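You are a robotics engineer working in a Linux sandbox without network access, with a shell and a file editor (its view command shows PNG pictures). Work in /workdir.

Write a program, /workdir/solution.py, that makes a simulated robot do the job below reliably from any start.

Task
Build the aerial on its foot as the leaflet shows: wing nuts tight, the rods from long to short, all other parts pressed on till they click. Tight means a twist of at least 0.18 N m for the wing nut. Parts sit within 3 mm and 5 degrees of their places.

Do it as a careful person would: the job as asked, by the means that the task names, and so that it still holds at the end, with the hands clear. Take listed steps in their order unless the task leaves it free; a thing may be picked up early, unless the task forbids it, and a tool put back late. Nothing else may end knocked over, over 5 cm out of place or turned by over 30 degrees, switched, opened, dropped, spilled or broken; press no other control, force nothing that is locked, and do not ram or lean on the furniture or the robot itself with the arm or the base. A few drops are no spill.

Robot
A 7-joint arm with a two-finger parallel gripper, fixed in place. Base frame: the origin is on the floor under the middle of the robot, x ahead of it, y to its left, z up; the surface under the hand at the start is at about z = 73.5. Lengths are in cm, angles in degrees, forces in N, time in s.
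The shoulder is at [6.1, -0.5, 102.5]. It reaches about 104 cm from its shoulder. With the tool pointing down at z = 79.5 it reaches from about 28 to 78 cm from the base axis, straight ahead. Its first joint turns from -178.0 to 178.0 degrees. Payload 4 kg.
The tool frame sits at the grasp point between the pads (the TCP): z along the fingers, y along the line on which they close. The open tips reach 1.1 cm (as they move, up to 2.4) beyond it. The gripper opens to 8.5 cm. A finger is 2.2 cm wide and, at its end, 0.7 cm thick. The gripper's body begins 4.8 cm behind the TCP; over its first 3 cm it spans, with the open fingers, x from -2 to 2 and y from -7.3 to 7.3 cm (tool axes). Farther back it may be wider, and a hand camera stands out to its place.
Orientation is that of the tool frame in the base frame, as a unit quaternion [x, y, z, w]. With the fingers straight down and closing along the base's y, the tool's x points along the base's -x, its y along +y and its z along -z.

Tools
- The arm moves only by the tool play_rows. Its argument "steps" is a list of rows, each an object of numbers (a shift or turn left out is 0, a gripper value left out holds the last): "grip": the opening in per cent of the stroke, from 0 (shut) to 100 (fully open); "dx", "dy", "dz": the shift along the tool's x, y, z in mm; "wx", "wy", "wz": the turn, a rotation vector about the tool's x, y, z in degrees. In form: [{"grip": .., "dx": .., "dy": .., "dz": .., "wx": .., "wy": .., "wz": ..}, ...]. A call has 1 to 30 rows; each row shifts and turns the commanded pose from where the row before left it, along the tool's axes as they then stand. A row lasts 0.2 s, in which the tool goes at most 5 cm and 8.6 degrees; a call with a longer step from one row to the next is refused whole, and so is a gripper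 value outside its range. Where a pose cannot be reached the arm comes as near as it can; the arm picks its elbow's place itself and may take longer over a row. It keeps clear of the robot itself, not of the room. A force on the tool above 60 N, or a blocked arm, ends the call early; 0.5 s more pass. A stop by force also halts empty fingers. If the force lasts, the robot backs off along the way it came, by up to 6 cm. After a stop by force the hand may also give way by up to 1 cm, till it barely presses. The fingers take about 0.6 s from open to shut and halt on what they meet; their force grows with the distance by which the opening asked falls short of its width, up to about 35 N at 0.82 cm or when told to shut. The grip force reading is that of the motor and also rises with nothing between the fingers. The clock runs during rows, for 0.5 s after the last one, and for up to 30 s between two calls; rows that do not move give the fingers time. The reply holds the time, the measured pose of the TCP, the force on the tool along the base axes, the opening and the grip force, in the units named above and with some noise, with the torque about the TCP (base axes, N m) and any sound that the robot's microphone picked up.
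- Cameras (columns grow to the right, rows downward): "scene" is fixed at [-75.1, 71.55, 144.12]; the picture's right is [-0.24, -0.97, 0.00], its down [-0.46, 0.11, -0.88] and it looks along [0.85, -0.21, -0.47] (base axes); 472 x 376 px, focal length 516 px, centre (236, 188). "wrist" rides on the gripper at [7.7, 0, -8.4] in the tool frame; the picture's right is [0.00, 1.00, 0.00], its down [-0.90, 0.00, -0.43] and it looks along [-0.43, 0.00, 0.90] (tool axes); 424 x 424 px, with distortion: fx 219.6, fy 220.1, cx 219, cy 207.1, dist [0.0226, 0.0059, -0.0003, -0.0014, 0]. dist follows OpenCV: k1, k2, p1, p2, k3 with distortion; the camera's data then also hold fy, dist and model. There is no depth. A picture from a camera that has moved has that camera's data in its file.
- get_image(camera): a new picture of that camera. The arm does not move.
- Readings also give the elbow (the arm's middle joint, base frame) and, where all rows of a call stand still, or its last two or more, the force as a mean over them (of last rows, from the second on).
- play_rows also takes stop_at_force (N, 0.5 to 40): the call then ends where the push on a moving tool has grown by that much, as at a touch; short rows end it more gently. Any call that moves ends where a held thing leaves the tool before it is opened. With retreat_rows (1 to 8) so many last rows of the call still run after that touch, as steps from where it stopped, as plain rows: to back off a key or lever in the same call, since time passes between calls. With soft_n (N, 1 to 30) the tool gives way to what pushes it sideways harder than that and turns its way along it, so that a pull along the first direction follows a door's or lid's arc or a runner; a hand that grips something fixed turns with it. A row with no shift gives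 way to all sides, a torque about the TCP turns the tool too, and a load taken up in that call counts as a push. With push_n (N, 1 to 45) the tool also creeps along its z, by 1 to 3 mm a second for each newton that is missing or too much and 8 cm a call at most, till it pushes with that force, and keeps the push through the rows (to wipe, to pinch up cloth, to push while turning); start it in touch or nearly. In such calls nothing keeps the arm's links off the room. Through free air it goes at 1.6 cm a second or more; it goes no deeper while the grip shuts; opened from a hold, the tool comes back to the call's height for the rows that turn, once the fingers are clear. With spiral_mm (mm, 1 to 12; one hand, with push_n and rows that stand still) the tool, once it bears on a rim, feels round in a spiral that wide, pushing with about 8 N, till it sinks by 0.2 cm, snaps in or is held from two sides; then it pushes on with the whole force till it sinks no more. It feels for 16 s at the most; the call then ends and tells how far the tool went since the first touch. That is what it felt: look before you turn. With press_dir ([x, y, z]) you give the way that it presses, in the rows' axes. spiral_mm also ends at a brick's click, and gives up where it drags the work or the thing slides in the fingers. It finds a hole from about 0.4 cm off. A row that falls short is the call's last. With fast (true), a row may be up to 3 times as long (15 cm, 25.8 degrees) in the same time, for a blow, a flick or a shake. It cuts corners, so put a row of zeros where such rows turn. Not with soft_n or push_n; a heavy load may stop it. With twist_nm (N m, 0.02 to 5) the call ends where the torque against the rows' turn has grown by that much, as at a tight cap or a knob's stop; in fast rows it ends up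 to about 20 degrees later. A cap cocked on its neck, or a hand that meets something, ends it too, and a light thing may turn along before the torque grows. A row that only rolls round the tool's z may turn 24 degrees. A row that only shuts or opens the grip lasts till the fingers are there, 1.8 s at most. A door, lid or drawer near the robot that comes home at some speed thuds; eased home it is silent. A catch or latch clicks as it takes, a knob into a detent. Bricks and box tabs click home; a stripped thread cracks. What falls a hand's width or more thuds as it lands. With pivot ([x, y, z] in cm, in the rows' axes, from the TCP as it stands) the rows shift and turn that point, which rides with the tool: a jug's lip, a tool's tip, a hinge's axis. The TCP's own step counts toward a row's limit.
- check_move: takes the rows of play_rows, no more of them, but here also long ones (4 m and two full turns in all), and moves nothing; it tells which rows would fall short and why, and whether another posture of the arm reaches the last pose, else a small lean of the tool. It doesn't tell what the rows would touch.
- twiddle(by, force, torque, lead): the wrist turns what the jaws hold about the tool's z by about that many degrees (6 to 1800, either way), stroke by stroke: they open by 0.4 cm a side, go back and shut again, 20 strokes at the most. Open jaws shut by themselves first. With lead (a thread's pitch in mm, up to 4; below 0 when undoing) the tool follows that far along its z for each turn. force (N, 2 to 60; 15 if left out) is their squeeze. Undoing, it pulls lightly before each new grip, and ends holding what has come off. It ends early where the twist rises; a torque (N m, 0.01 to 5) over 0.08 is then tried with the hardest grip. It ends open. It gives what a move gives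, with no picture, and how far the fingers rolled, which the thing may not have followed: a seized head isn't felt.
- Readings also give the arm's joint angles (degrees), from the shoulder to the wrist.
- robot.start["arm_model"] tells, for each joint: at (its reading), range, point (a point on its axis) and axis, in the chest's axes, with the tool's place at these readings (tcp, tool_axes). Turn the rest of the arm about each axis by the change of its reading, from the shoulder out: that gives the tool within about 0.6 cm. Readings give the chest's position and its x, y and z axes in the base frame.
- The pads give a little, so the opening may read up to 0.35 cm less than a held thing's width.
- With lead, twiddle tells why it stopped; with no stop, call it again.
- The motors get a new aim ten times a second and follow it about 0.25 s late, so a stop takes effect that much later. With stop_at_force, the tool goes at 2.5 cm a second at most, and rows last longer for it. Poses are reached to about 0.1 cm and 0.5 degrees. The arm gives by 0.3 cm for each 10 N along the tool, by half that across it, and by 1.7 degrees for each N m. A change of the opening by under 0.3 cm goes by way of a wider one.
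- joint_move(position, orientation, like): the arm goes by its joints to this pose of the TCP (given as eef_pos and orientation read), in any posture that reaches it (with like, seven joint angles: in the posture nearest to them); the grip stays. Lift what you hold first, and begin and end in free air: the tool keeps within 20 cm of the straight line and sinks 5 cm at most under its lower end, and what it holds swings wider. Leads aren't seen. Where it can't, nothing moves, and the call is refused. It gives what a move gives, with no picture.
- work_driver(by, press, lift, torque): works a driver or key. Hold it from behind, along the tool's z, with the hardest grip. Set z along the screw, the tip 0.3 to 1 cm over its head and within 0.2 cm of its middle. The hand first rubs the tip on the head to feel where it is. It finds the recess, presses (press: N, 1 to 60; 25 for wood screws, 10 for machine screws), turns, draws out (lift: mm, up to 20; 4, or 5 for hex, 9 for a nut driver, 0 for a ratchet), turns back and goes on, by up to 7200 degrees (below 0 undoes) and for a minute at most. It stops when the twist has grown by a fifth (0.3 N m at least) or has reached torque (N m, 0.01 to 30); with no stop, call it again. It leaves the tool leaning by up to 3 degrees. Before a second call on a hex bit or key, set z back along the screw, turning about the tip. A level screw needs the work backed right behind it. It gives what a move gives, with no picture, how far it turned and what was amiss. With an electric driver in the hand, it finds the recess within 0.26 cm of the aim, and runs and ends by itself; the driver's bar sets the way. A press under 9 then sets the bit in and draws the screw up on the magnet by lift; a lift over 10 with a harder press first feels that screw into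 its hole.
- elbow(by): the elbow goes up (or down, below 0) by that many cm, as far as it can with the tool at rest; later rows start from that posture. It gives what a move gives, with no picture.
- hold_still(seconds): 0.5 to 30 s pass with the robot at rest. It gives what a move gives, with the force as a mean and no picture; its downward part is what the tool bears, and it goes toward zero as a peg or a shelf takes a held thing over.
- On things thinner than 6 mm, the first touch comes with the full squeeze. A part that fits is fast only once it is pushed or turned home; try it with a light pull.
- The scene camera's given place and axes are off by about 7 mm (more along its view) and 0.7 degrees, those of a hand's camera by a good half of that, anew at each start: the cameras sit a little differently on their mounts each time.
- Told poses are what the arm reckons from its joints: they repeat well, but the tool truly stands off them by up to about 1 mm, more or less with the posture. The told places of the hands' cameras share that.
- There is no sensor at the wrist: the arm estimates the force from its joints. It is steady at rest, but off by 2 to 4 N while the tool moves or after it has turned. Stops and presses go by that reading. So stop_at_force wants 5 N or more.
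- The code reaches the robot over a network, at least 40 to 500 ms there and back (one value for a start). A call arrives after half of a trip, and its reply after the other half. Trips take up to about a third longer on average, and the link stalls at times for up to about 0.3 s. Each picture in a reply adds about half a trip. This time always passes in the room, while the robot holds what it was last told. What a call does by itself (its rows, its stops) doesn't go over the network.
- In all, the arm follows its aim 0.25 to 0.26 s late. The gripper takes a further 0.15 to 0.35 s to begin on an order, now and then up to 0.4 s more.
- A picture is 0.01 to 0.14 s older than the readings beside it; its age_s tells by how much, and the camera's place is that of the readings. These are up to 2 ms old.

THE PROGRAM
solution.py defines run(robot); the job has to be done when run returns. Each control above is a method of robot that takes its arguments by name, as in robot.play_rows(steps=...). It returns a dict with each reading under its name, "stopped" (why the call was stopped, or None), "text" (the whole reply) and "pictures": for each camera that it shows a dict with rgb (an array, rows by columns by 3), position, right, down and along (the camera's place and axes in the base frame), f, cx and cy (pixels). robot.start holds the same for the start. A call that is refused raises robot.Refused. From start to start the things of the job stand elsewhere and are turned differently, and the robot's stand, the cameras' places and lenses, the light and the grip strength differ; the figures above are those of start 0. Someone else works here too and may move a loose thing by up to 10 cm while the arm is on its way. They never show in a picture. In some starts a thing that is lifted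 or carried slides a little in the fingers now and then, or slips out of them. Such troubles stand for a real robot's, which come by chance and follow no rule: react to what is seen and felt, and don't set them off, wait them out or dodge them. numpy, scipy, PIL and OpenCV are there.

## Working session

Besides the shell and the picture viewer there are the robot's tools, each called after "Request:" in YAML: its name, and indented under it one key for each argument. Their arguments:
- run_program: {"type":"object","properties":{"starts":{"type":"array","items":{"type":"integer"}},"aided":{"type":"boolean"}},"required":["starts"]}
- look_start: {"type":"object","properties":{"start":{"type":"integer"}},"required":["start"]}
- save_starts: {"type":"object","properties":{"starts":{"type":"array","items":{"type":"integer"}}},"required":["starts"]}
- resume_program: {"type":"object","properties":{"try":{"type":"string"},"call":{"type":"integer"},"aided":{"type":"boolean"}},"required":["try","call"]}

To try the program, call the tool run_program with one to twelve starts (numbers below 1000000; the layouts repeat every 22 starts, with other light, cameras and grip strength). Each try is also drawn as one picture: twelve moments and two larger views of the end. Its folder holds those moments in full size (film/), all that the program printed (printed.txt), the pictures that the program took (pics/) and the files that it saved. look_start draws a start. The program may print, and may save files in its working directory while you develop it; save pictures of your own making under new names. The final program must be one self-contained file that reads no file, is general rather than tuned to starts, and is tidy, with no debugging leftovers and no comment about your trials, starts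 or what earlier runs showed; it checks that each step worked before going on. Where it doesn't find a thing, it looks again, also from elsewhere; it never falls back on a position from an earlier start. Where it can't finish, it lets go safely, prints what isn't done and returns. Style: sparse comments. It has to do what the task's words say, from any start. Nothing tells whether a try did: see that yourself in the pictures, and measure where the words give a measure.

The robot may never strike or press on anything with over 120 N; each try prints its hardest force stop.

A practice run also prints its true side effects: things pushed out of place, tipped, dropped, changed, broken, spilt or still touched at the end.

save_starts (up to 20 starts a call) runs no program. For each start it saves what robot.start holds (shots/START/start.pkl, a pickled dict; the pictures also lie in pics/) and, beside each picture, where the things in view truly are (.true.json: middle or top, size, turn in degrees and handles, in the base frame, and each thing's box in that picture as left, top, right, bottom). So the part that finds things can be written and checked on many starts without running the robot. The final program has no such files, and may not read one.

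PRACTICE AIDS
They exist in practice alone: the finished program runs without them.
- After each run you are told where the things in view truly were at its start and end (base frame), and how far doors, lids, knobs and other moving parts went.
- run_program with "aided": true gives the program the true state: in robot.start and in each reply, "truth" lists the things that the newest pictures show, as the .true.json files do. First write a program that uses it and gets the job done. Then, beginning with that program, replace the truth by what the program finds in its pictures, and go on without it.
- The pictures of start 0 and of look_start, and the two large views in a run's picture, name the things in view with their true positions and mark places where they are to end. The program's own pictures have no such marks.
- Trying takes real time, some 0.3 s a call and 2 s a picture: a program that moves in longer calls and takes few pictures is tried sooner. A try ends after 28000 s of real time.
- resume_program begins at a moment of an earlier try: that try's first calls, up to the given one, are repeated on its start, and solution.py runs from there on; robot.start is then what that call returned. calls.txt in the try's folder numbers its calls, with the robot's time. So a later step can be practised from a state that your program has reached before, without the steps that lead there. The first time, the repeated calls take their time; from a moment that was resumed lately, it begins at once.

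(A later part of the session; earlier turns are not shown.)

```bash
cd /workdir && cat src/d_parts.py
```

```text
# ---------------------------------------------------------------- parts

class Kind:
    """How one sort of part looks, may lie, can be held and goes on.

    cues: blobs, each with the point of the part that it marks. rests: the part's directions
    that may point up. grips: middle, closing axis and width; the first is used to mount it,
    with the fingertips at height tips. tubes: middle and width of round places to hold it by.
    stroke: how far above its seat it can first touch. fallen: what shows of it on its side.
    lines: the ends of its long, straight stretches.
    """

    def __init__(self, name, shape, cues, rests, grips, tips, stroke, clicks=False, tubes=(), fallen=None, lines=()):
        self.name, self.shape, self.cues, self.rests = name, shape, cues, rests
        self.grips = [(np.array(middle, float), axis, width) for middle, axis, width in grips]
        self.tips, self.stroke, self.clicks = tips, stroke, clicks
        self.tubes, self.fallen, self.lines = tubes, fallen or shape, lines
        self.ups = np.unique([up * (s, s, 1) for up in rests for s in SIDES], axis=0)

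    def look(self, T):
        return self.shape if T[2, 2] > .7 else self.fallen

    def levelled(self, T):
        """T, turned about the part's middle into the nearest way to lie."""
        return T @ turn_about(self.shape.middle, swing(max(self.ups, key=T[2, :3].dot), T[2, :3]))


def rod_kind(name, length, ends=8):
    tubes = [((0, y, ROD_AXIS), .7) for out in np.arange(3.4, length / 2 - .5, 1.9) for y in (-out, out)]
    legs = [(.4 * s * X, Y, 2.2) for s in SIDES]
    return Kind(name, rod_shape(length, ends), [(BLACK, 1.4 * Z)], (Z, X, -Z), [(1.5 * Z, X, 1.8), *legs],
                tips=1.05, stroke=.85, clicks=True, tubes=tubes,
                lines=[[(0, s * y, ROD_AXIS) for y in (1.8, 6.2)] for s in SIDES])


saddle = Kind('saddle', SADDLE, [(BLUE, .5 * Z)], (Z, unit(.2 * Y - Z), -Z, X),
              [(.4 * Z, X, 3.6), (.4 * Z, Y, 7)], tips=.15, stroke=4.3)
boom = Kind('boom', BOOM, [(RED, (19.6, 0, 1))], (Z, Y, -Y),
            [((u, 0, .75), axis, 1.5) for u in (-1.8, -5.5, 3.5, -9, 7) for axis in (Y, Z)], tips=.3, stroke=2.,
            lines=[[(u, s * .75, 1.2) for u in (9, 18)] for s in SIDES])
plate = Kind('clamp plate', PLATE, [(HOLE, (0, 2.5, .9))], (Z, X),
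             [(.45 * Z, X, 2.2), (.45 * Z, Y, 7), (.45 * Z, Z, .9)], tips=.18, stroke=2.)
nut = Kind('wing nut', NUT, [(HOLE, Z), (STEEL, Z), (GREY, Z)],
           unit(np.array([Z, -Z, (.24, .965, -.11), (-.24, .965, -.11), (0, .89, -.45)])),
           [(1.5 * Z, X, 2.95), (.7 * Z, Y, 1.35), (.85 * Z, Z, 1.7)], tips=.45, stroke=1.1, fallen=FALLEN_NUT)
dipole = Kind('dipole', DIPOLE, [(PALE, 1.8 * Z)], (Z, -Z, X), [(1.7 * Z, X, 3.6)], tips=1.05, stroke=.85,
              clicks=True, tubes=[((x, y, 1.22), .6) for x in (-1.4, 1.4) for y in (-8, -4.2, 4.2, 8)],
              lines=[[(x, s * y, 1.22) for y in (2.8, 8)] for x in (-1.4, 1.4) for s in SIDES])
balun = Kind('balun', BALUN, [(GREEN, Z)], (Z, X, Y, -Z),
             [(Z, X, 1.9), (Z, Y, 2.9), (Z, Z, 2)], tips=1.15, stroke=.9, clicks=True)
cover = Kind('cover', COVER, [(ORANGE, .75 * Z)], (Z, X, Y, -Z),
             [(.75 * Z, X, 3.6), (.75 * Z, Y, 4.6)], tips=.3, stroke=1.1, clicks=True)
reflector = rod_kind('reflector', 25)
long_rod = rod_kind('long rod', 18)
medium_rod = rod_kind('medium rod', 15.5)
short_rod = rod_kind('short rod', 13)
any_rod = rod_kind('rod', 11, ends=0)
RODS = reflector, long_rod, medium_rod, short_rod
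FAMILIES = (saddle,), (cover,), (balun,), (boom,), RODS, (dipole,), (plate,), (nut,)

# The leaflet's steps: each part and its seat in the foot's frame, x towards the red cap.
LEAFLET = [(saddle, (0, 0, 6.6)), (boom, (0, 0, 7.4)), (plate, (0, 0, 8.9)),
           (nut, (0, -2.5, 9.8)), (nut, (0, 2.5, 9.8)),
           (dipole, (-14.2, 0, 8.07)), (reflector, (-20, 0, 8.07)),
           (balun, (-14.2, 0, 9.67)), (cover, (-14.2, 0, 10.57)),
           (long_rod, (-8.8, 0, 8.07)), (long_rod, (-4.6, 0, 8.07)),
           (medium_rod, (4.6, 0, 8.07)), (medium_rod, (9, 0, 8.07)),
           (short_rod, (13.4, 0, 8.07)), (short_rod, (17.8, 0, 8.07))]


def family_of(kind):
    return next(family for family in FAMILIES if kind in family)


def typical(family):
    return any_rod if family is RODS else family[0]


def centred(shape, T, shots, slack, blockers=()):
    """The best of several fits along a rod, going by the edges that cross it."""
    fits = [Fit(shape, T @ pose(y * Y), shots, slack, blockers, (3, 2, 2)) for y in (0, -.35, .35, -.7, .7)]
    return max(fits, key=lambda fit: fit.crosswise)


def rod_by_length(kinds, T, shots, slack, blockers=()):
    """The kind of rod that goes on just as far as the tube's edges do."""
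    lines = Fit(ROD_GAUGE, T, shots, slack, blockers, (2, 2)).lines
    out, clear = np.hstack([(abs(o.points[:, 1]), o.weight) for o in lines])
    usual = clear[out < 6].sum() / max((out < 6).sum(), 1)
    return max(kinds, key=lambda kind: (clear - .55 * usual)[out < kind.shape.corners[:, 1].max()].sum())


class Part:
    def __init__(self, kind, T, score=1., flat=True):
        self.kind, self.pose, self.score, self.flat = kind, T, score, flat
        self.put_aside = False

    @property
    def boxes(self):
        return self.pose @ self.kind.shape.solids

    @property
    def middle(self):
        return apply(self.pose, self.kind.shape.middle)


# ---------------------------------------------------------------- bench

TABLE_HEIGHT = 73.5
DOUBTFUL, LIKELY, SURE = .36, .48, .6
ALL_TILTS = [0 * Z, *28 * circle(6), *50 * circle(8)]
STAND = box((-25, -15, 0), (15, 15, 108))


def largest_patch(mask, points):
    mask = cv2.morphologyEx(mask.astype(np.uint8), cv2.MORPH_OPEN, np.ones((3, 3)))
    contours = cv2.findContours(mask, cv2.RETR_EXTERNAL, cv2.CHAIN_APPROX_SIMPLE)[0]
    contour = max(contours, key=cv2.contourArea, default=np.zeros((1, 1, 2), int))[:, 0]
    return points[contour[:, 1], contour[:, 0], :2].astype(np.float32)


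class Bench:
    """What is known of the board, the leaflet, the aerial and the loose parts."""

    def __init__(self):
        self.level = TABLE_HEIGHT + BOARD_THICKNESS
        self.foot, self.board, self.surveys = None, None, 0
        self.leaflet, self.mounted, self.loose, self.carried, self.mistaken = [], [], [], [], []

    @property
    def todo(self):
        return [(kind, place) for kind, place in LEAFLET
                if not any(p.kind is kind and np.allclose(p.pose[:3, 3], place) for p in self.mounted)]

    @property
    def rods_left(self):
        return [kind for kind in RODS if kind in dict(self.todo)]

    def landmarks(self):
        """Shapes, their poses on the foot and what hides them; the last shows best how the foot is turned."""
        parts = [p for p in self.mounted if p.kind in (saddle, boom)][-1:]
        return [(FOOT, np.eye(4), joined([p.boxes for p in self.mounted])),
                *[(p.kind.shape, p.pose, joined([q.boxes for q in self.mounted if q is not p])) for p in parts]]

    def spot_foot(self, shot):
        shape, base, hiding = self.landmarks()[-1]
        fits = []
        for seed in blobs(shot, DISC, self.level + 1):
            facing = bearing(seed) - 90 if self.foot is None else bearing(self.foot[:3, 0])
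            rough = Fit(FOOT, slid(FOOT, pose(seed - Z, facing * Z), shot, 3.5)[1], [shot])
            if rough.overall > .25:
                turns = [rough.pose @ turn(yaw * Z) for yaw in range(-90, 90, 3)]
                T = max((slid(shape, T @ base, shot, .4, [T @ hiding]) for T in turns), key=first)[1]
                fit = Fit(shape, T, [shot], FLAT, [T @ inv(base) @ hiding])
                fits.append((fit.score * min(rough.share / .7, 1), fit.pose @ inv(base)))
        score, T = max(fits, key=first, default=(0, None))
        log('foot', *[f[0] for f in fits]) #DEV
        self.foot = T if score > LIKELY else self.foot
        return score > LIKELY

    def track_foot(self, shot):
        """Follows small shifts of the foot; tells whether it is still about where it was."""
        for shape, base, hiding in self.landmarks():
            blockers = [self.foot @ hiding]
            fit = Fit(shape, slid(shape, self.foot @ base, shot, .8, blockers)[1], [shot], FLAT, blockers)
            log('track', fit.overall, fit.share, delta(inv(self.foot @ base) @ fit.pose)) #DEV
            if fit.share > .25 and fit.overall < DOUBTFUL:
                return False
        if fit.share > .25:
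            self.foot = fit.pose @ inv(base)
        return True

    def sits(self, part, shots):
        """Whether the shots agree with a part being in its place on the aerial."""
        T = self.foot @ part.pose
        fit = Fit(part.kind.shape, T, shots, FLAT, [self.aerial([p for p in self.mounted if p is not part])])
        log('sits', part.kind.name, fit.overall, fit.share, delta(inv(T) @ fit.pose)) #DEV
        least = .55 if part.kind in (balun, cover) else .3  # the bare dipole shows some of their edges too
        return fit.share < .3 or fit.overall > least and np.less(apart(T, fit.pose), (.3, 5)).all()

    def map_board(self, shot):
        """Finds the board's edges and the leaflet that stands behind it."""
        blockers = [self.aerial()]
        guess = max((slid(BOARD, self.foot @ turn(a * Z), shot, 10, blockers) for a in range(-15, 16)), key=first)[1]
        fit = Fit(BOARD, guess, [shot], FLAT, blockers, (6, 4, 3, 2, 2))
        log('board', fit.score, fit.share, delta(inv(self.foot) @ fit.pose)) #DEV
        if fit.score < DOUBTFUL:
            raise Trouble("the board's edges are not seen")
        frame, half = fit.pose, BOARD.corners.max(0)[:2]
        self.board = frame @ BOARD.solids[0]

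        points, tone = shot.from_above(self.level, 62, .3)
        tone, flat = blur(tone, .7), apply(inv(frame), points)
        seen = shot.sees(points.reshape(-1, 3)).reshape(tone.shape[:2])
        paper = seen & (tone[..., 0] > -.2) & (tone[..., 1] > .04) & (abs(flat[..., 1] - half[1] - 11) < 10)
        rim = cv2.approxPolyDP(cv2.convexHull(largest_patch(paper & (abs(flat[..., 0]) < half[0]), flat)), 1, True)
        edges = [(a, b) for a, b in zip(rim[:, 0], np.roll(rim[:, 0], -1, 0)) if abs(b[0] - a[0]) > 25]
        whole_side = half * (-1, 1) + (0, 3), half + (0, 3)
        a, b = min(edges, key=lambda e: e[0][1] + e[1][1], default=whole_side)
        foot = frame @ pose((*(a + b) / 2, 0), wrap(bearing(b - a), 180) * Z)
        reach = norm(b - a) / 2 + 1
        self.leaflet = [[foot @ turn(-28 * X) @ box((-reach, 0, -1), (reach, 15, 30))]]

    def inside(self, points):
        """How far points lie inside the board's edges, along its length and its width."""
        return (1 - abs(apply(inv(self.board), points)[..., :2])) * norm(self.board[:3, :2], axis=0)

    def levels(self, point):
        inside = self.inside(point).min()
        on_foot = norm((point - self.foot[:3, 3])[:2]) < 7.5
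        options = (0, inside > -2), (-BOARD_THICKNESS, inside < 2), (DISC_HEIGHT, on_foot)
        return [self.level + z for z, possible in options if possible]

    def ground(self):
        table = self.board @ box((-2, -1.1, -5), (2, 4, -1))
        return np.array([self.board, table])

    def aerial(self, mounted=None):
        parts = self.mounted if mounted is None else mounted
        return self.foot @ joined([FOOT.solids, *[p.boxes for p in parts]])

    def fixtures(self, mounted=None):
        return joined([[STAND], *self.leaflet, *([] if self.foot is None else [self.aerial(mounted)])])

    def clutter(self, but=None):
        return joined([p.boxes for p in self.loose if p is not but])

    def on_record(self, kind):
        return [p for p in self.loose if p.kind is kind]

    def wanted(self, kinds):
        """How many parts of these kinds are still to be mounted and not on record."""
        needed = sum(kind in kinds for kind, _ in self.todo)
        return needed - sum(p.kind in kinds for p in self.loose + self.carried)

    def search(self, shots, other_shots=(), least=LIKELY):
        """Puts the missing parts that the shots show on record."""
        for family in FAMILIES:
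            self.search_for(family, shots, other_shots, least)

    def search_for(self, family, shots, other_shots, least, thorough=False):
        if self.wanted(family) > 0:
            found = self.spot(family, self.wanted(family), shots, other_shots, thorough)
            log('search', *found) if found else 0 #DEV
            self.loose += [p for p in found if p.score > least]

    def review(self, shot, near):
        """Strikes parts near a point from the record where the shot shows them gone."""
        for part in list(self.loose):
            if 0 < norm(part.middle - near) < 17:
                blockers = [self.fixtures(), self.clutter(part)]
                fit = Fit(part.kind.look(part.pose), part.pose, [shot], FLAT, blockers, (4, 2))
                if fit.share > .7 and fit.score < DOUBTFUL - .08:
                    log('gone', part, fit.score) #DEV
                    self.loose.remove(part)

    def doubt(self, part):
        self.loose.remove(part)
        self.mistaken.append(part)

    def confirm(self, part, shots):
        """Measures a part afresh; strikes it from the record if it is not there."""
        family, blockers = family_of(part.kind), [self.fixtures(), self.clutter(part)]
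        guesses = [slid(typical(family).look(part.pose), part.pose, shots[0], .7, blockers)[1]]
        anchor = part.kind.shape.middle
        if part.kind is boom:
            guesses += [guesses[0] @ turn_about(anchor, roll * X) for roll in (-90, 90)]
            guesses = [T for T in guesses if T[2, 2] > -.5]
        else:
            seed = apply(guesses[0], anchor)
            guesses += self.guesses(typical(family), seed, anchor, shots[0], blockers, self.leans(part.kind, seed))
        found = self.identify(family, [part.pose, *guesses], shots, blockers)
        log('confirm', part, found) #DEV
        if found.score < DOUBTFUL:
            self.doubt(part)
            return False
        vars(part).update(vars(found))
        return True

    def on_bench(self, point):
        return (self.inside(point) > (-25, -14)).all() and apply(inv(self.board), point)[1] > -.99

    def seeds(self, kind, shots):
        """Blobs on the bench that hint at a kind: each one's place, its anchor, its shot and the tilts to try."""
        seeds = [(norm((seed - shot.place[:3, 3])[:2]) + 100 * (cue is GREY), seed, anchor, shot)
                 for shot in shots for cue, anchor in kind.cues for seed in blobs(shot, cue, self.level + 1)]
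        return [(seed, anchor, shot, self.leans(kind, seed)) for _, seed, anchor, shot in sorted(seeds, key=first)]

    def odd_seeds(self, kind, shots):
        """The same for blobs at any height on which several shots agree: a part may hang on the aerial."""
        seeds, known = [], joined([self.fixtures(), self.clutter()])
        for cue, anchor in kind.cues:
            rays = [(shot, seed) for shot in shots for seed in blobs(shot, cue, self.level + 6)]
            eyes, ends = np.reshape([(shot.place[:3, 3], seed) for shot, seed in rays], (-1, 2, 3)).swapaxes(0, 1)
            for shot, seed in rays:
                line = np.array([shot.at_height(seed, self.level + height) for height in np.arange(0, 14, .4)])
                votes = np.exp(-2 * (np.cross(line[:, None] - eyes, unit(ends - eyes)) ** 2).sum(2)).sum(1)
                seed = line[votes.argmax()]
                if votes.max() > 1.3 and self.on_bench(seed) and gap(cube(seed, .2), bulky(known), .1) > 0:
                    seeds.append((norm(seed - shot.place[:3, 3]) / 15 - votes.max(), seed, anchor, shot))
        return [(*seed[1:], ALL_TILTS) for seed in sorted(seeds, key=first)[:14]]

    def perches(self, kind, shots, known):
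        """Rows of places near the aerial where a part's anchor may be: behind each blob, and along the boom."""
        heights = self.level + np.arange(0, 15, .6)
        rows = [np.array([shot.at_height(seed, z) for z in heights]) for shot in shots
                for seed in blobs(shot, kind.cues[0][0], self.level + 6)
                if shot.sees(shot.at_height(seed, self.level)[None], [known])[0]]
        rows = [row[norm((row - self.foot[:3, 3])[:, :2], axis=1) < (42 if kind is boom else 28)] for row in rows]
        beside = [(u, v, 9.3) for u in np.arange(-22, 20, .4) for v in (-1.8, 0, 1.8)]
        return [row for row in rows if len(row)] + np.split(apply(self.foot, beside), 9) * (kind is dipole)

    def slants(self, kind, shots):
        """Rough poses of a long part at any slant, by streaks that nothing known explains; the best first."""
        anchor, options = np.array(kind.cues[0][1]), []
        lines = np.array([np.linspace(a, b, 4) for a, b in kind.lines]) - anchor
        hinge = unit(np.cross(lines[0, -1] - lines[0, 0], Z))
        turns = np.array([turn(yaw * Z) @ turn(pitch * hinge) for pitch in range(-36 * (kind is boom), 80, 6)
                          for yaw in np.arange(0, 360, 6 / np.cos(np.radians(pitch)))])
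        lines = np.einsum('nij,lpj->nlpi', turns[:, :3, :3], lines)
        known = joined([self.aerial()[len(FOOT.solids):], self.clutter()])
        streaks = [(shot, shot.streaks(self.board, known)) for shot in shots]
        for places in self.perches(kind, shots, known):
            matches = [shot.follows(streak, places[:, None, None, None] + lines).clip(0)
                       for shot, streak in streaks if shot.sees(places).any()]
            if matches[1:]:
                match = np.sqrt(np.sum(matches, 0) - .7 * np.max(matches, 0)).sum(2)
                i, j = np.unravel_index(match.argmax(), match.shape)
                options.append((match.max(), pose(places[i]) @ turns[j] @ pose(-anchor)))
        return [T for _, T in sorted(options, key=first, reverse=True)]

    def rolls(self, kind, T, shots, blockers):
        """The likeliest poses of a long part that has about this pose, but for a roll about its length."""
        pivot, axis = np.mean(kind.lines, (0, 1)), unit(np.subtract(*kind.lines[0]))
        poses = [T @ turn_about(pivot, roll * axis) for roll in range(-180, 180, 30)]
        return [P for _, P in sorted((shifted(kind.shape, P, shots, blockers) for P in poses), key=first)[-4:]]

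    def spot_slanted(self, family, shots):
        kind, blockers = typical(family), [self.fixtures(), self.clutter()]
        for T in self.slants(kind, shots)[:6]:
            views = sorted(shots, key=lambda s: -Outline(kind.shape, T, s, blockers).share)[:4]
            yield self.identify(family, self.rolls(kind, T, views, blockers), views, blockers)

    def spot(self, family, count, shots, other_shots, thorough=False):
        found, tried, kind = [], np.zeros((0, 3)), typical(family)
        seeds = self.seeds(kind, shots)
        if thorough and kind.lines:
            found = list(self.spot_slanted(family, shots))
        elif thorough:
            seeds = self.odd_seeds(kind, shots) + seeds
        for seed, anchor, shot, tilts in seeds:
            sure = [p.boxes for p in found if p.score > SURE]
            blockers = [self.fixtures(), self.clutter(), *sure]
            if len(sure) >= count:
                break
            if (norm(tried - seed, axis=1) < .6).sum() > 1 or not self.on_bench(seed):
                continue
            if shot.sees(shot.at_height(seed, seed[2] - (tilts is not ALL_TILTS)) + .35 * circle(4), blockers).all():
                tried = np.vstack([tried, seed])
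                others = [s for s in (*shots, *other_shots) if s is not shot and s.sees(seed[None], blockers)[0]]
                views = [shot] + sorted(others, key=lambda s: norm(s.place[:3, 3] - seed))[:2]
                guesses = self.guesses(kind, seed, anchor, shot, blockers, tilts)
                part = self.identify(family, guesses, views, blockers)
                errors = sum(p.kind in family and norm(p.middle - part.middle) < 1.5 for p in self.mistaken)
                part.score = DOUBTFUL + (part.score - DOUBTFUL) * .4 ** errors
                found.append(part)
        kept = []
        for part in sorted(found, key=lambda p: -p.score):
            rivals = [p.boxes for p in self.loose if p.kind in family or p.score > part.score - .15]
            rivals = joined([*rivals, *[p.boxes for p in kept]])
            if part.score > DOUBTFUL and gap(part.boxes, rivals) > -.25 and gap(part.boxes, bulky(self.aerial())) > -.6:
                kept.append(part)
        self.spare = kept[count:] #DEV
        return kept[:count]

    def leans(self, kind, seed):
        """Tilts worth trying, as rotation vectors: a short part may lean on the board's edge or on the disc."""
        inside, from_foot = self.inside(seed), (seed - self.foot[:3, 3]) * (1, 1, 0)
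        k = inside.argmin()
        edges = (inside[k], self.board[:3, k] * apply(inv(self.board), seed)[k]), (norm(from_foot) - 7.5, from_foot)
        return [0 * Z] + [lean * np.cross(Z, unit(outward)) for distance, outward in edges for lean in (17, 34)
                          if abs(distance) < 2.5 and kind in (saddle, balun, cover)]

    def guesses(self, kind, seed, anchor, shot, blockers, tilts):
        """Rough poses of a part whose anchor shows at the seed, for each way it may lie."""
        span, best = norm(kind.shape.corners - anchor, axis=1).max(), []
        for up, lean in itertools.product(kind.rests, tilts):
            half_turn = abs(up[2]) == 1 and not np.any(anchor[:2])
            tried = []
            for yaw in np.arange(0, 180 if half_turn else 360, np.clip(30 / span, 2, 12)):
                T = turn(lean) @ turn(yaw * Z) @ upended(up)
                height = apply(T, anchor)[2] - apply(T, kind.shape.corners)[:, 2].min()
                place = seed if seed[2] > self.level + 4 else shot.at_height(seed, np.mean(self.levels(seed)) + height)
                tried.append(slid(kind.look(T), moved_to(T, place - apply(T, anchor)), shot, .6, blockers))
            best.append(max(tried, key=first))
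        matches = sorted(map(first, best))[-7:]
        least = max(.7 * matches[-1], matches[0])
        return [T for i, (match, T) in enumerate(best) if match >= max(.22, least if i else .4 * matches[-1])]

    def could_lie(self, shape, T):
        """Whether a part in this pose has ground under its middle and is not sunk into it."""
        ground, under = joined([self.ground(), self.aerial([])]), apply(T, shape.middle)
        under[2] = apply(T, shape.corners)[:, 2].min()
        return gap(cube(under, .3), ground) < .1 and gap(T @ shape.solids, ground) > -.3

    def could_lean(self, kind, T, blockers):
        """Whether a part in this pose has the board's edge or another thing to lean on."""
        boxes = T @ (self.rods_left[0] if kind is any_rod else kind).shape.solids
        inside = self.inside(corners(boxes)).min(1)
        propped = inside.min() < .5 and inside.max() > -.5 or gap(boxes, joined(blockers)) < .4
        things = joined([self.ground(), *blockers])
        return propped and gap(boxes, things) < .6 and gap(T @ kind.shape.solids, bulky(things)) > -.35

    def settle(self, kind, guess, shots, blockers):
        """The best fit near a guess, resting on level ground unless it clearly leans, and how odd it is."""
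        shape = kind.look(guess)
        free = Fit(shape, ranged(shape, guess, shots, blockers), shots, FREE, blockers, (6, 4, 3, 3, 2, 2))
        starts = [T for T in (free.pose, guess) if max(kind.ups @ T[2, :3]) > np.cos(np.radians(12))]
        fits = [(free, .04 if self.could_lean(kind, free.pose, blockers) else .3)]
        for T in starts[:1]:
            level = kind.levelled(T)
            for z in self.levels(apply(T, shape.middle)):
                lying = lifted(shape, level, shots[0], z - apply(level, shape.corners)[:, 2].min())
                flat = Fit(shape, lying, shots, FLAT, blockers, (3, 2, 2))
                fits.append((flat, 0 if self.could_lie(shape, flat.pose) else .15))
        fit, oddness = max(fits, key=lambda f: f[0].score - f[1])
        return fit, oddness + .03 * (fit.pose[2, 2] < .7)

    def identify(self, family, guesses, shots, blockers):
        """The part of a family that explains the shots best, with a score from 0 to 1."""
        if not guesses:
            return Part(family[0], np.eye(4), 0)
        settled = [self.settle(typical(family), T, shots, blockers) for T in guesses]
        rough, oddness = max(settled, key=lambda s: s[0].rank - s[1])
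        merit, slack = rough.score - oddness, rough.slack
        kind, T = family[0], rough.pose
        if family is RODS and merit > DOUBTFUL:
            T = centred(any_rod.shape, T, shots, slack, blockers).pose
            kind = rod_by_length(self.rods_left, T, shots, slack, blockers)
        fit = Fit(kind.look(T), T, shots, slack, blockers, (2, 2))
        part = Part(kind, fit.pose, merit * min(fit.share / .7, 1), slack is FLAT)
        part.fit = fit #DEV
        return part
```

```bash
cd /workdir && cat src/e_plan.py; grep -vE "^\s*$" runs/028_start18/log.txt | cut -c1-200 | sed -n 1,60p
```

```text
# ---------------------------------------------------------------- planning

SAFE_HEIGHT, STAND_OFF, LIFT = 14.5, 5., 2.5
STRAIGHT_OUT = [pose(-LIFT * Z)]


class Grasp:
    """A way to hold a part: the tool's pose in the part's frame and the width between the pads.

    play: by how much that width may shrink as the part swings round between them.
    way_out: the poses, from the tool's own, through which the part is drawn clear.
    """

    def __init__(self, hold, width, cost=0., play=0.):
        self.hold, self.width, self.cost, self.play = hold, width, cost, play
        self.opening, self.way_out, self.for_mounting = None, STRAIGHT_OUT, False

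    def holds(self, width):
        return max(self.width - self.play - .35, .2) < width < self.width + .35

    def fits(self, shape):
        """Whether the open hand clears a shape and the shut pads get a good bite of it."""
        clear = gap(self.hold @ hand_boxes(self.width + .8), shape.solids, .3) > .1
        bite = box((-1.1, -self.width / 2 - 1, -1), (1.1, self.width / 2 + 1, tip(self.width - self.play)))
        return clear and gap(self.hold @ bite[None], shape.solids) < -.35

    def hand(self, spare):
        """The pads when shut, then the whole hand when open by so much more, pads first."""
        return joined([hand_boxes(self.width - self.play)[:2], hand_boxes(self.width + spare)])


def mounting_grasps(kind):
    middle, axis, width = kind.grips[0]
    return [Grasp(frame((*middle[:2], kind.tips + tip(width)), s * axis, -Z), width) for s in SIDES]


def awkwardness(slant):
    return slant / 50 + (slant / 45) ** 3


def leanings(axis, down):
    """Directions for the fingers, square to a closing axis, each with its cost."""
    straight = unit(down - axis * (axis @ down))
    ways = [apply(turn(pitch * axis), straight) for pitch in range(-70, 71, 10)]
    return [(z, awkwardness(angle(z, down))) for z in ways if z @ down > .3]


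def slanting_grasps(kind, up):
    """Grasps on a part's faces and round its tubes, from all sides that face up."""
    grips = [(*grip, (.6, .3, 0, -.3)) for grip in kind.grips]
    grips += [(np.array(middle), apply(turn(a * Y), X), width, (.6, .4, .22))
              for middle, width in kind.tubes for a in range(0, 180, 9)]
    for middle, axis, width, depths in grips:
        lever = norm(middle - kind.shape.middle)
        for (z, effort), depth, s in itertools.product(leanings(axis, -up), depths, SIDES):
            hold = frame(middle + (depth - tip(width)) * z, s * axis, z)
            yield Grasp(hold, width, lever / 3 + effort + 3 * (.7 - depth))


def low_grasps(kind, up):
    """Grasps with the pads' lowest corners just above the ground, also askew to the part's faces."""
    rim, thinnest = kind.shape.corners, min(width for _, axis, width in kind.grips if abs(axis @ up) < .7 or kind.tubes)
    grips = [(middle, unit(axis - up * (axis @ up)), width, 3.2 + norm(middle - kind.shape.middle) / 3, 0)
             for middle, axis, width in kind.grips if abs(axis @ up) < .28]
    for axis in circle(24, up)[:12] if norm(np.ptp(rim, axis=0)) < 8.5 else ():
        middle, width = (rim.min(0) + rim.max(0)) / 2, round(np.ptp(rim @ axis), 1)
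        grips.append((middle + ((rim @ axis).min() + width / 2 - middle @ axis) * axis, axis, width, 20, width - thinnest))
    for middle, axis, width, cost, play in grips:
        corner = middle + ((rim @ up).min() + .13 - middle @ up) * up
        for (z, effort), s, short in itertools.product(leanings(axis, -up), SIDES, (0, .8)):
            edge, ahead = unit(np.round([up - z * (z @ up), z - up * (z @ up)], 6))
            hold = frame(corner + 1.1 * edge - short * ahead - tip(width - play) * z, s * axis, z)
            yield Grasp(hold, width, cost + effort + 10 * short, play)


@functools.lru_cache(4)
def moving_grasps(kind, up):
    """All grasps of a part that has this direction up, each with the height of its lowest point."""
    up = unit(np.array(up))
    grasps = itertools.chain(mounting_grasps(kind), slanting_grasps(kind, up), low_grasps(kind, up))
    return [(g, lowest(upended(up) @ g.hold @ g.hand(.8))) for g in grasps if g.hold[:3, 2] @ up < -.3]


@functools.lru_cache(20000)
def release(kind, grasp):
    """The best way to let go of a part held so: its cost and the part's pose over level ground."""
    hand, back, options = corners(grasp.hold @ grasp.hand(.8)), -grasp.hold[:3, 2], []
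    middle, rim = kind.shape.middle, kind.shape.middle - kind.shape.corners
    for up, slant in itertools.product(kind.ups[kind.ups @ back > -.1], (0, 13, 25, 34)):
        top, beyond = (apply(turn(unit(np.cross(up, back)) * a), up) for a in (slant, slant + 12))
        height = max(*rim @ top, ((middle - hand) @ top).max() + .13)
        fall, falls_right = height - max(rim @ up), not slant or max(rim @ beyond) > max(rim @ top)
        if fall < 1 and height < 2.8 and falls_right:
            cost = angle(up, Z) / 6 + slant / 8 + 2 * fall + awkwardness(angle(top, back))
            options.append((cost, raised(upended(top), height - middle @ top)))
    return min(options, key=first, default=(np.inf, None))


def lowest(boxes):
    return (boxes[:, 2, 3] - abs(boxes[:, 2, :3]).sum(1)).min()


def backed(T, distance):
    return T @ pose(-distance * Z)


def swept(poses, boxes, step=2.5):
    return joined([T @ boxes for T in stepped(poses, step)])


def finished_aerial(steps=len(LEAFLET)):
    return [Part(kind, pose(seat)) for kind, seat in LEAFLET[:steps]]


class Planner:
    def __init__(self, arm, bench):
        self.arm, self.bench = arm, bench

    def above(self, T, load):
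        """T backed off along the fingers till the load is at a height that is safe to travel at."""
        rise = max(self.bench.level + SAFE_HEIGHT - lowest(T @ load), 0)
        back = min(rise / -T[2, 2], 15)
        return self.arm.pulled_in(raised(backed(T, back), rise + back * T[2, 2]))

    def lookouts(self, T):
        """Poses above T and off to its sides, for other angles of view."""
        hand = hand_boxes(self.arm.width)
        above = self.above(T, hand)
        views = [self.arm.pulled_in(pose(8 * s * unit(T[:3, 1] * (1, 1, 0))) @ above) for s in SIDES]
        views.sort(key=lambda V: abs(norm(self.arm.wrist(V)) - 50))
        free = [V for V in views if gap(swept([V, above], hand), self.bench.fixtures()) > 1.5]
        return [V for V in free if self.arm.posture(V) is not None] + [above]

    def route(self, T, load):
        """Poses and joint angles that lead to T by joint moves, clear of everything."""
        arm, here, fixtures = self.arm, self.arm.pose, self.bench.fixtures()
        middle = between(here, T, .5)[:3, 3] - arm.shoulder
        hub = arm.shoulder + 48 * unit(middle * (1, 1, 0)) + middle[2] * Z
        detours = [[], [moved_to(here, T[:3, 3])], [moved_to(T, here[:3, 3])], [moved_to(here, hub), moved_to(T, hub)]]
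        for height, detour in itertools.product((0, 7, 14), detours):
            poses = [arm.pulled_in(raised(V, height)) for V in detour] + [T]
            postures = [arm.posture(V) for V in poses]
            if all(q is not None for q in postures):
                way = joined([arm.forward(q)[0] @ load for a, b in zip([arm.joints, *postures], postures)
                              for q in np.linspace(a, b, int(abs(b - a).max() / 4) + 3)[1:-1]])
                if gap(way, fixtures, 1.) > .6 and lowest(way) > self.bench.level + 6:
                    return list(zip(poses, postures))
        raise Trouble('the arm finds no free way')

    def opening(self, part, grasp, but, mounted=None, room=.6):
        """How wide the fingers can open to take or leave the part with this grasp; 0 if they cannot."""
        arm, bench, T = self.arm, self.bench, part.pose @ grasp.hold
        if not (arm.reaches(T) and arm.reaches(backed(T, STAND_OFF))):
            return 0
        ground, fixtures, clutter = bench.ground(), bench.fixtures(mounted), bench.clutter(but)
        if gap(T @ grasp.hand(.8), joined([ground, fixtures, clutter]), .2) < .1:
            return 0
        above = self.above(T, joined([inv(T) @ part.boxes, grasp.hand(0)]))
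        for spare in (2.4, 1.6, 1.1, .8):
            if grasp.width + spare < FULL_OPEN and gap(T @ grasp.hand(spare), ground, .2) > .1:
                pads, body = (swept([above, backed(T, STAND_OFF), T], b) for b in np.split(grasp.hand(spare), [4]))
                if (gap(body, fixtures, 2.) > room and gap(pads, fixtures, .3) > .15
                        and gap(joined([pads, body]), clutter, .7) > spare / 4):
                    return grasp.width + spare if all(arm.posture(V) is not None for V in (T, above)) else 0
        return 0

    def comes_clear(self, part, grasp, but, mounted=None, room=.6):
        """Whether part and hand get out and up without coming nearer to things than is safe, or than they are."""
        T = part.pose @ grasp.hold
        held, way = inv(T) @ part.boxes, [T @ step for step in grasp.way_out]
        way.append(self.above(way[-1], joined([held, grasp.hand(0)])))
        for boxes, step in ((held, 1), (grasp.hand(0), 2.5)):
            for things, least in ((self.bench.fixtures(mounted), room), (self.bench.clutter(but), .1)):
                if gap(swept(way, boxes, step), things, 2.) < min(least, gap(T @ boxes, things, 2.) - .15):
                    return False
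        return len(way) == 2 or all(self.arm.reaches(V) and self.arm.posture(V) is not None for V in way[1:])

    def direct(self, part, but, mounted=None, room=.6):
        """The grasp that lets the part go straight onto the aerial, if it can be had."""
        grasps = mounting_grasps(part.kind) if part.flat and part.pose[2, 2] > .999 else []
        for grasp in grasps:
            T = part.pose @ grasp.hold
            grasp.opening, grasp.for_mounting = self.opening(part, grasp, but, mounted, room), True
            # The camera is best on the far side, or for the boom on the side of its mounting holes.
            grasp.cost = -grasp.hold[0, 0] * 9 if part.kind is boom else -T[:3, 0] @ unit(self.arm.wrist(T))
        grasps = [g for g in grasps if g.opening and self.comes_clear(part, g, but, mounted, room)]
        return min(grasps, key=lambda g: g.cost - g.opening, default=None)

    def ways_out(self, T):
        """Ways to draw a part clear: back along the fingers, or else aside from under the aerial."""
        yield STRAIGHT_OUT
        for distance, way in itertools.product((4, 8), circle(8) @ self.bench.foot[:3, :3].T):
            yield [inv(T) @ pose(.6 * Z + share * distance * way) @ T for share in (.1, 1)]

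    def for_moving(self, part, tilt=180, tries=None):
        """A grasp with which the part can be laid down in the open, as upright as may be and within this tilt."""
        kind, options = part.kind, []
        ground = self.bench.level - BOARD_THICKNESS * (self.bench.inside(corners(part.boxes)).min() < 2)
        for grasp, low in moving_grasps(kind, tuple(part.pose[2, :3].round(3))):
            T = part.pose @ grasp.hold
            if part.pose[2, 3] + low > ground + .1 and self.arm.reaches(T):
                cost, lying = release(kind, grasp)
                if lying is not None and angle(lying[2, :3], Z) <= tilt:
                    options.append((cost + grasp.cost - .3 * T[:3, 0] @ unit(self.arm.wrist(T)), grasp))
        grasps = (copy.copy(grasp) for _, grasp in sorted(options, key=first) if grasp.fits(kind.shape))
        for grasp in itertools.islice(grasps, tries):
            grasp.opening = self.opening(part, grasp, part)
            for grasp.way_out in self.ways_out(part.pose @ grasp.hold) if grasp.opening else ():
                if self.comes_clear(part, grasp, part):
                    return grasp
        return None

    def obstacle(self, part):
        """The loose part that keeps the fingers from this one, if any."""
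        loose, self.bench.loose = self.bench.loose, []
        grasp = self.for_moving(part)
        self.bench.loose = loose
        if not grasp:
            return None
        T = part.pose @ grasp.hold
        way = swept([T, backed(T, STAND_OFF)], joined([grasp.hand(.8), inv(T) @ part.boxes]))
        return min((p for p in loose if p is not part), key=lambda p: gap(p.boxes, way), default=None)

    def overhung(self, part):
        """Whether the aerial would keep the hand from a part by the time it is needed."""
        kinds = [kind for kind, _ in LEAFLET]
        aerial = finished_aerial(kinds.index(part.kind) + kinds.count(part.kind) - 1)
        under = gap(raised(part.boxes, 7), self.bench.aerial(aerial), 10.) < 9
        return under and part.kind is not boom and not part.put_aside and not self.direct(part, part, aerial, 1.2)

    def landed(self, part):
        """The part as it comes to lie when it is let go just over the board."""
        T = part.kind.levelled(part.pose)
        return Part(part.kind, raised(T, self.bench.level - lowest(T @ part.kind.shape.solids)))

    def handy(self, part, aerial, room):
        """Whether a part can be mounted from where it lies, or else be turned further up."""
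        tilt = angle(part.pose[2, :3], Z)
        return self.for_moving(part, tilt - 45, 8) if tilt > 45 else self.direct(part, None, aerial, room)

    def places(self, kind, grasp, aerial, room):
        """Poses on the board where a held part can be let go with so much room round it, the best first."""
        bench, here, lying = self.bench, self.arm.pose, release(kind, grasp)[1]
        things = joined([bench.fixtures(aerial), bench.clutter()])
        spots = apply(bench.board, [(u, v, 1) for u in np.linspace(-.92, .92, 33) for v in np.linspace(-.6, .8, 11)])
        spots = [s for s in spots if 34 < norm((s - self.arm.shoulder)[:2]) < 67]
        spots.sort(key=lambda s: .08 * norm(s - here[:3, 3]) - .4 * min(bench.inside(s).min(), 10)
                   - gap(box(s, s + (.1, .1, 12))[None], things, 7.))
        turns = sorted((turn(a * Z) @ lying for a in range(0, 360, 15)), key=lambda P: apart(P @ grasp.hold, here)[1])
        for spot, P in itertools.product(spots[:180], turns):
            part = Part(kind, pose(spot) @ P)
            if gap(part.boxes, things) > room and self.opening(part, grasp, None) and self.comes_clear(part, grasp, None):
                yield part

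    def free_place(self, kind, grasp):
        """Where to lay a held part so that it can be taken again, if possible at any later step."""
        mounted = self.bench.mounted
        later = mounted if kind is boom else finished_aerial()
        for aerial, room in ((later, 2.5), (later, 1.3), (mounted, 1.3), (mounted, .4)):
            for part in itertools.islice(self.places(kind, grasp, aerial, room), 150):
                if room < 1 or self.handy(self.landed(part), aerial, room - .5):
                    return part.pose
        raise Trouble(f'there is no free place for the {kind.name}')
  10 #0 foot 0.08 0.10 0.83 0.05 0.03
  32 #5 cal 0.81 0.69 0.74 0.73
  32 #5 cal 0.82 0.73 0.79 0.76
  37 #6 track 0.76 0.40 [-.04 .00 .00 .00 .00 1.31]
  46 #6 touch -0.01 [0.1, -0.1, 0.6] [-.14 .13 .25 .37 .43 .33]
  48 #6 cal 0.82 0.75 0.80 0.76
  48 #6 cal 0.82 0.75 0.80 0.76
  48 #6 board 0.83 0.94 [.03 -3.51 -.00 -.00 -.00 -.08]
  48 #6 bearings <foot 1.00 (48.7,3.0) t0 e0.05,0.03,0.04 y0> [-.15 .13 .27 .38 .44 .33] [130 117 93] [86 38]
  72 #14 search <saddle 0.83 (46.3,16.6) t0 e0.06,0.09,0.04 y-0>
  72 #14 search <cover 0.86 (60.7,18.5) t0 e0.08,0.07,0.04 y0>
  72 #14 search <balun 0.84 (60.8,9.5) t0 e0.09,0.06,-0.01 y-0>
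  72 #14 search <boom 0.81 (34.8,3.1) t0 e0.08,0.03,0.04 y-0>
  72 #14 search <long r 0.75 (45.8,-34.2) t0 e0.09,0.02,-0.01 y0> <medium 0.72 (45.8,-19.7) t0 e0.07,0.06,-0.01 y-0> <reflec 0.71 (53.5,42.6) t0 e0.06,0.13,-0.01 y-0> <medium 0.70 (48.4,-29.6) t0 e0.0
  72 #14 search <dipole 0.75 (48.7,36.1) t0 e0.02,0.11,0.03 y-0>
  72 #14 search <clamp  0.84 (46.3,-10.5) t0 e0.06,0.03,0.03 y0>
  72 #14 search <wing n 0.67 (58.6,-11.0) t0 e0.06,0.03,-0.01 y2> <wing n 0.65 (63.3,24.8) t0 e0.07,0.10,-0.01 y9>
  72 #14 survey <saddle 0.83 (46.3,16.6) t0 e0.06,0.09,0.04 y-0> <cover 0.86 (60.7,18.5) t0 e0.08,0.07,0.04 y0> <balun 0.84 (60.8,9.5) t0 e0.09,0.06,-0.01 y-0> <boom 0.81 (34.8,3.1) t0 e0.08,0.03,0.04
  90 #16 confirm <boom 0.81 (34.8,3.1) t0 e0.08,0.03,0.04 y-0> <boom 0.79 (34.8,3.1) t0 e0.08,-0.02,0.05 y-0>
  93 #17 confirm <boom 0.79 (34.8,3.1) t0 e0.08,-0.02,0.05 y-0> <boom 0.83 (34.8,3.1) t0 e0.07,-0.01,0.05 y-0>
  93 #17 take <boom 0.83 (34.8,3.1) t0 e0.07,-0.01,0.05 y-0> move 1.50 3.90 0.00 [7.80 21 .60 132 -.50 27 83]
 117 #18 laid <boom 1.00 (37.6,27.1) t90 e-0.00,12.31,-14.86 y0 T56>
 117 #18 SPOILED
 127 #20 confirm <boom 1.00 (37.6,27.1) t90 e-0.10,-1.09,0.04 y0> <boom 0.18 (37.6,26.8) t0 e-0.06,-1.42,0.04 y-0>
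 127 #20 TROUBLE the boom is not where it was seen
 148 #28 TROUBLE no boom is in sight
 166 #36 TROUBLE no boom is in sight
 186 #44 TROUBLE no boom is in sight
 205 #52 TROUBLE no boom is in sight
 224 #60 TROUBLE no boom is in sight
 243 #68 TROUBLE no boom is in sight
 262 #76 TROUBLE no boom is in sight
 262 #76 FAIL
 276 #78 confirm <reflec 0.71 (53.5,42.6) t0 e0.06,0.13,-0.01 y-0> <reflec 0.60 (53.5,42.5) t1 e0.06,0.02,0.28 y0>
 280 #79 confirm <reflec 0.60 (53.5,42.5) t1 e0.06,0.02,0.28 y0> <reflec 0.58 (53.3,42.7) t0 e-0.08,0.16,-0.00 y-0>
 280 #79 take <reflec 0.58 (53.3,42.7) t0 e-0.08,0.16,-0.00 y-0> move 0.70 1.80 45.00 [15 57 -3.30 79 -57 53 30]
 301 #80 gone <wing n 0.65 (63.3,24.8) t0 e0.07,0.10,-0.01 y9> 0.18
 301 #80 search <wing n 0.46 (50.7,27.8) t0 e-12.52,3.14,-0.01 y-86>
 312 #80 laid <reflec 1.00 (54.9,28.8) t90 e1.46,-13.72,-0.25 y8>
 323 #81 search <wing n 0.65 (63.1,24.7) t0 e-0.11,-0.02,-0.01 y-5>
 326 #82 confirm <reflec 1.00 (54.9,28.8) t90 e0.06,-1.72,-0.25 y23 T180> <reflec 0.25 (56.6,28.3) t90 e1.76,-2.20,-0.25 y-18 T180>
 326 #82 search <reflec 0.64 (54.7,30.6) t174 e-0.08,0.12,-0.09 y0 T180>
 326 #82 TROUBLE the reflector is not where it was seen
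 340 #84 confirm <reflec 0.64 (54.7,30.6) t174 e-0.08,0.12,-0.09 y0 T180> <reflec 0.57 (54.8,30.5) t180 e0.04,0.04,-0.04 y0 T180>
 349 #85 confirm <reflec 0.57 (54.8,30.5) t180 e0.04,0.04,-0.04 y0 T180> <reflec 0.52 (54.8,30.5) t180 e0.02,0.04,-0.04 y0 T180>
 349 #85 take <reflec 0.52 (54.8,30.5) t180 e0.02,0.04,-0.04 y0 T180> move 2.20 4.60 0.00 [31 48 -1.90 74 1.60 59 49]
 366 #86 laid <reflec 1.00 (41.8,27.7) t180 e-12.95,-2.77,-0.04 y-7 T180>
 366 #86 SPOILED
 373 #88 confirm <reflec 1.00 (41.8,27.7) t180 e0.05,0.03,-1.54 y-0 T180> <reflec 0.30 (41.9,28.3) t180 e0.06,0.60,-1.54 y4 T180>
 373 #88 search <reflec 0.45 (42.2,30.0) t180 e0.40,2.33,-1.54 y-1 T180>
 373 #88 TROUBLE the reflector is not where it was seen
 380 #89 search <reflec 0.40 (42.0,28.3) t180 e0.17,0.59,-1.54 y-0 T180>
 382 #90 search <reflec 0.41 (41.9,28.0) t0 e0.10,0.30,-1.51 y-0 T180>
 403 #96 search <reflec 0.39 (41.9,28.0) t0 e0.05,0.33,-1.52 y-0 T180>
 415 #97 confirm <reflec 0.39 (41.9,28.0) t0 e0.05,0.33,-1.52 y-0 T180> <reflec 0.52 (41.4,27.3) t180 e-0.42,-0.36,-1.54 y-1 T180>
 422 #98 confirm <reflec 0.52 (41.4,27.3) t180 e-0.42,-0.36,-1.54 y-1 T180> <reflec 0.23 (41.2,26.9) t180 e-0.58,-0.82,-1.54 y-3 T180>
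 422 #98 search <reflec 0.37 (41.7,27.6) t0 e-0.15,-0.07,-1.50 y-1 T180>
 422 #98 TROUBLE the reflector is not where it was seen
 430 #99 search <reflec 0.38 (42.2,28.2) t180 e0.43,0.48,-1.54 y-0 T180>
 433 #100 search <reflec 0.38 (41.2,28.4) t180 e-0.57,0.72,-1.54 y-0 T180>
```

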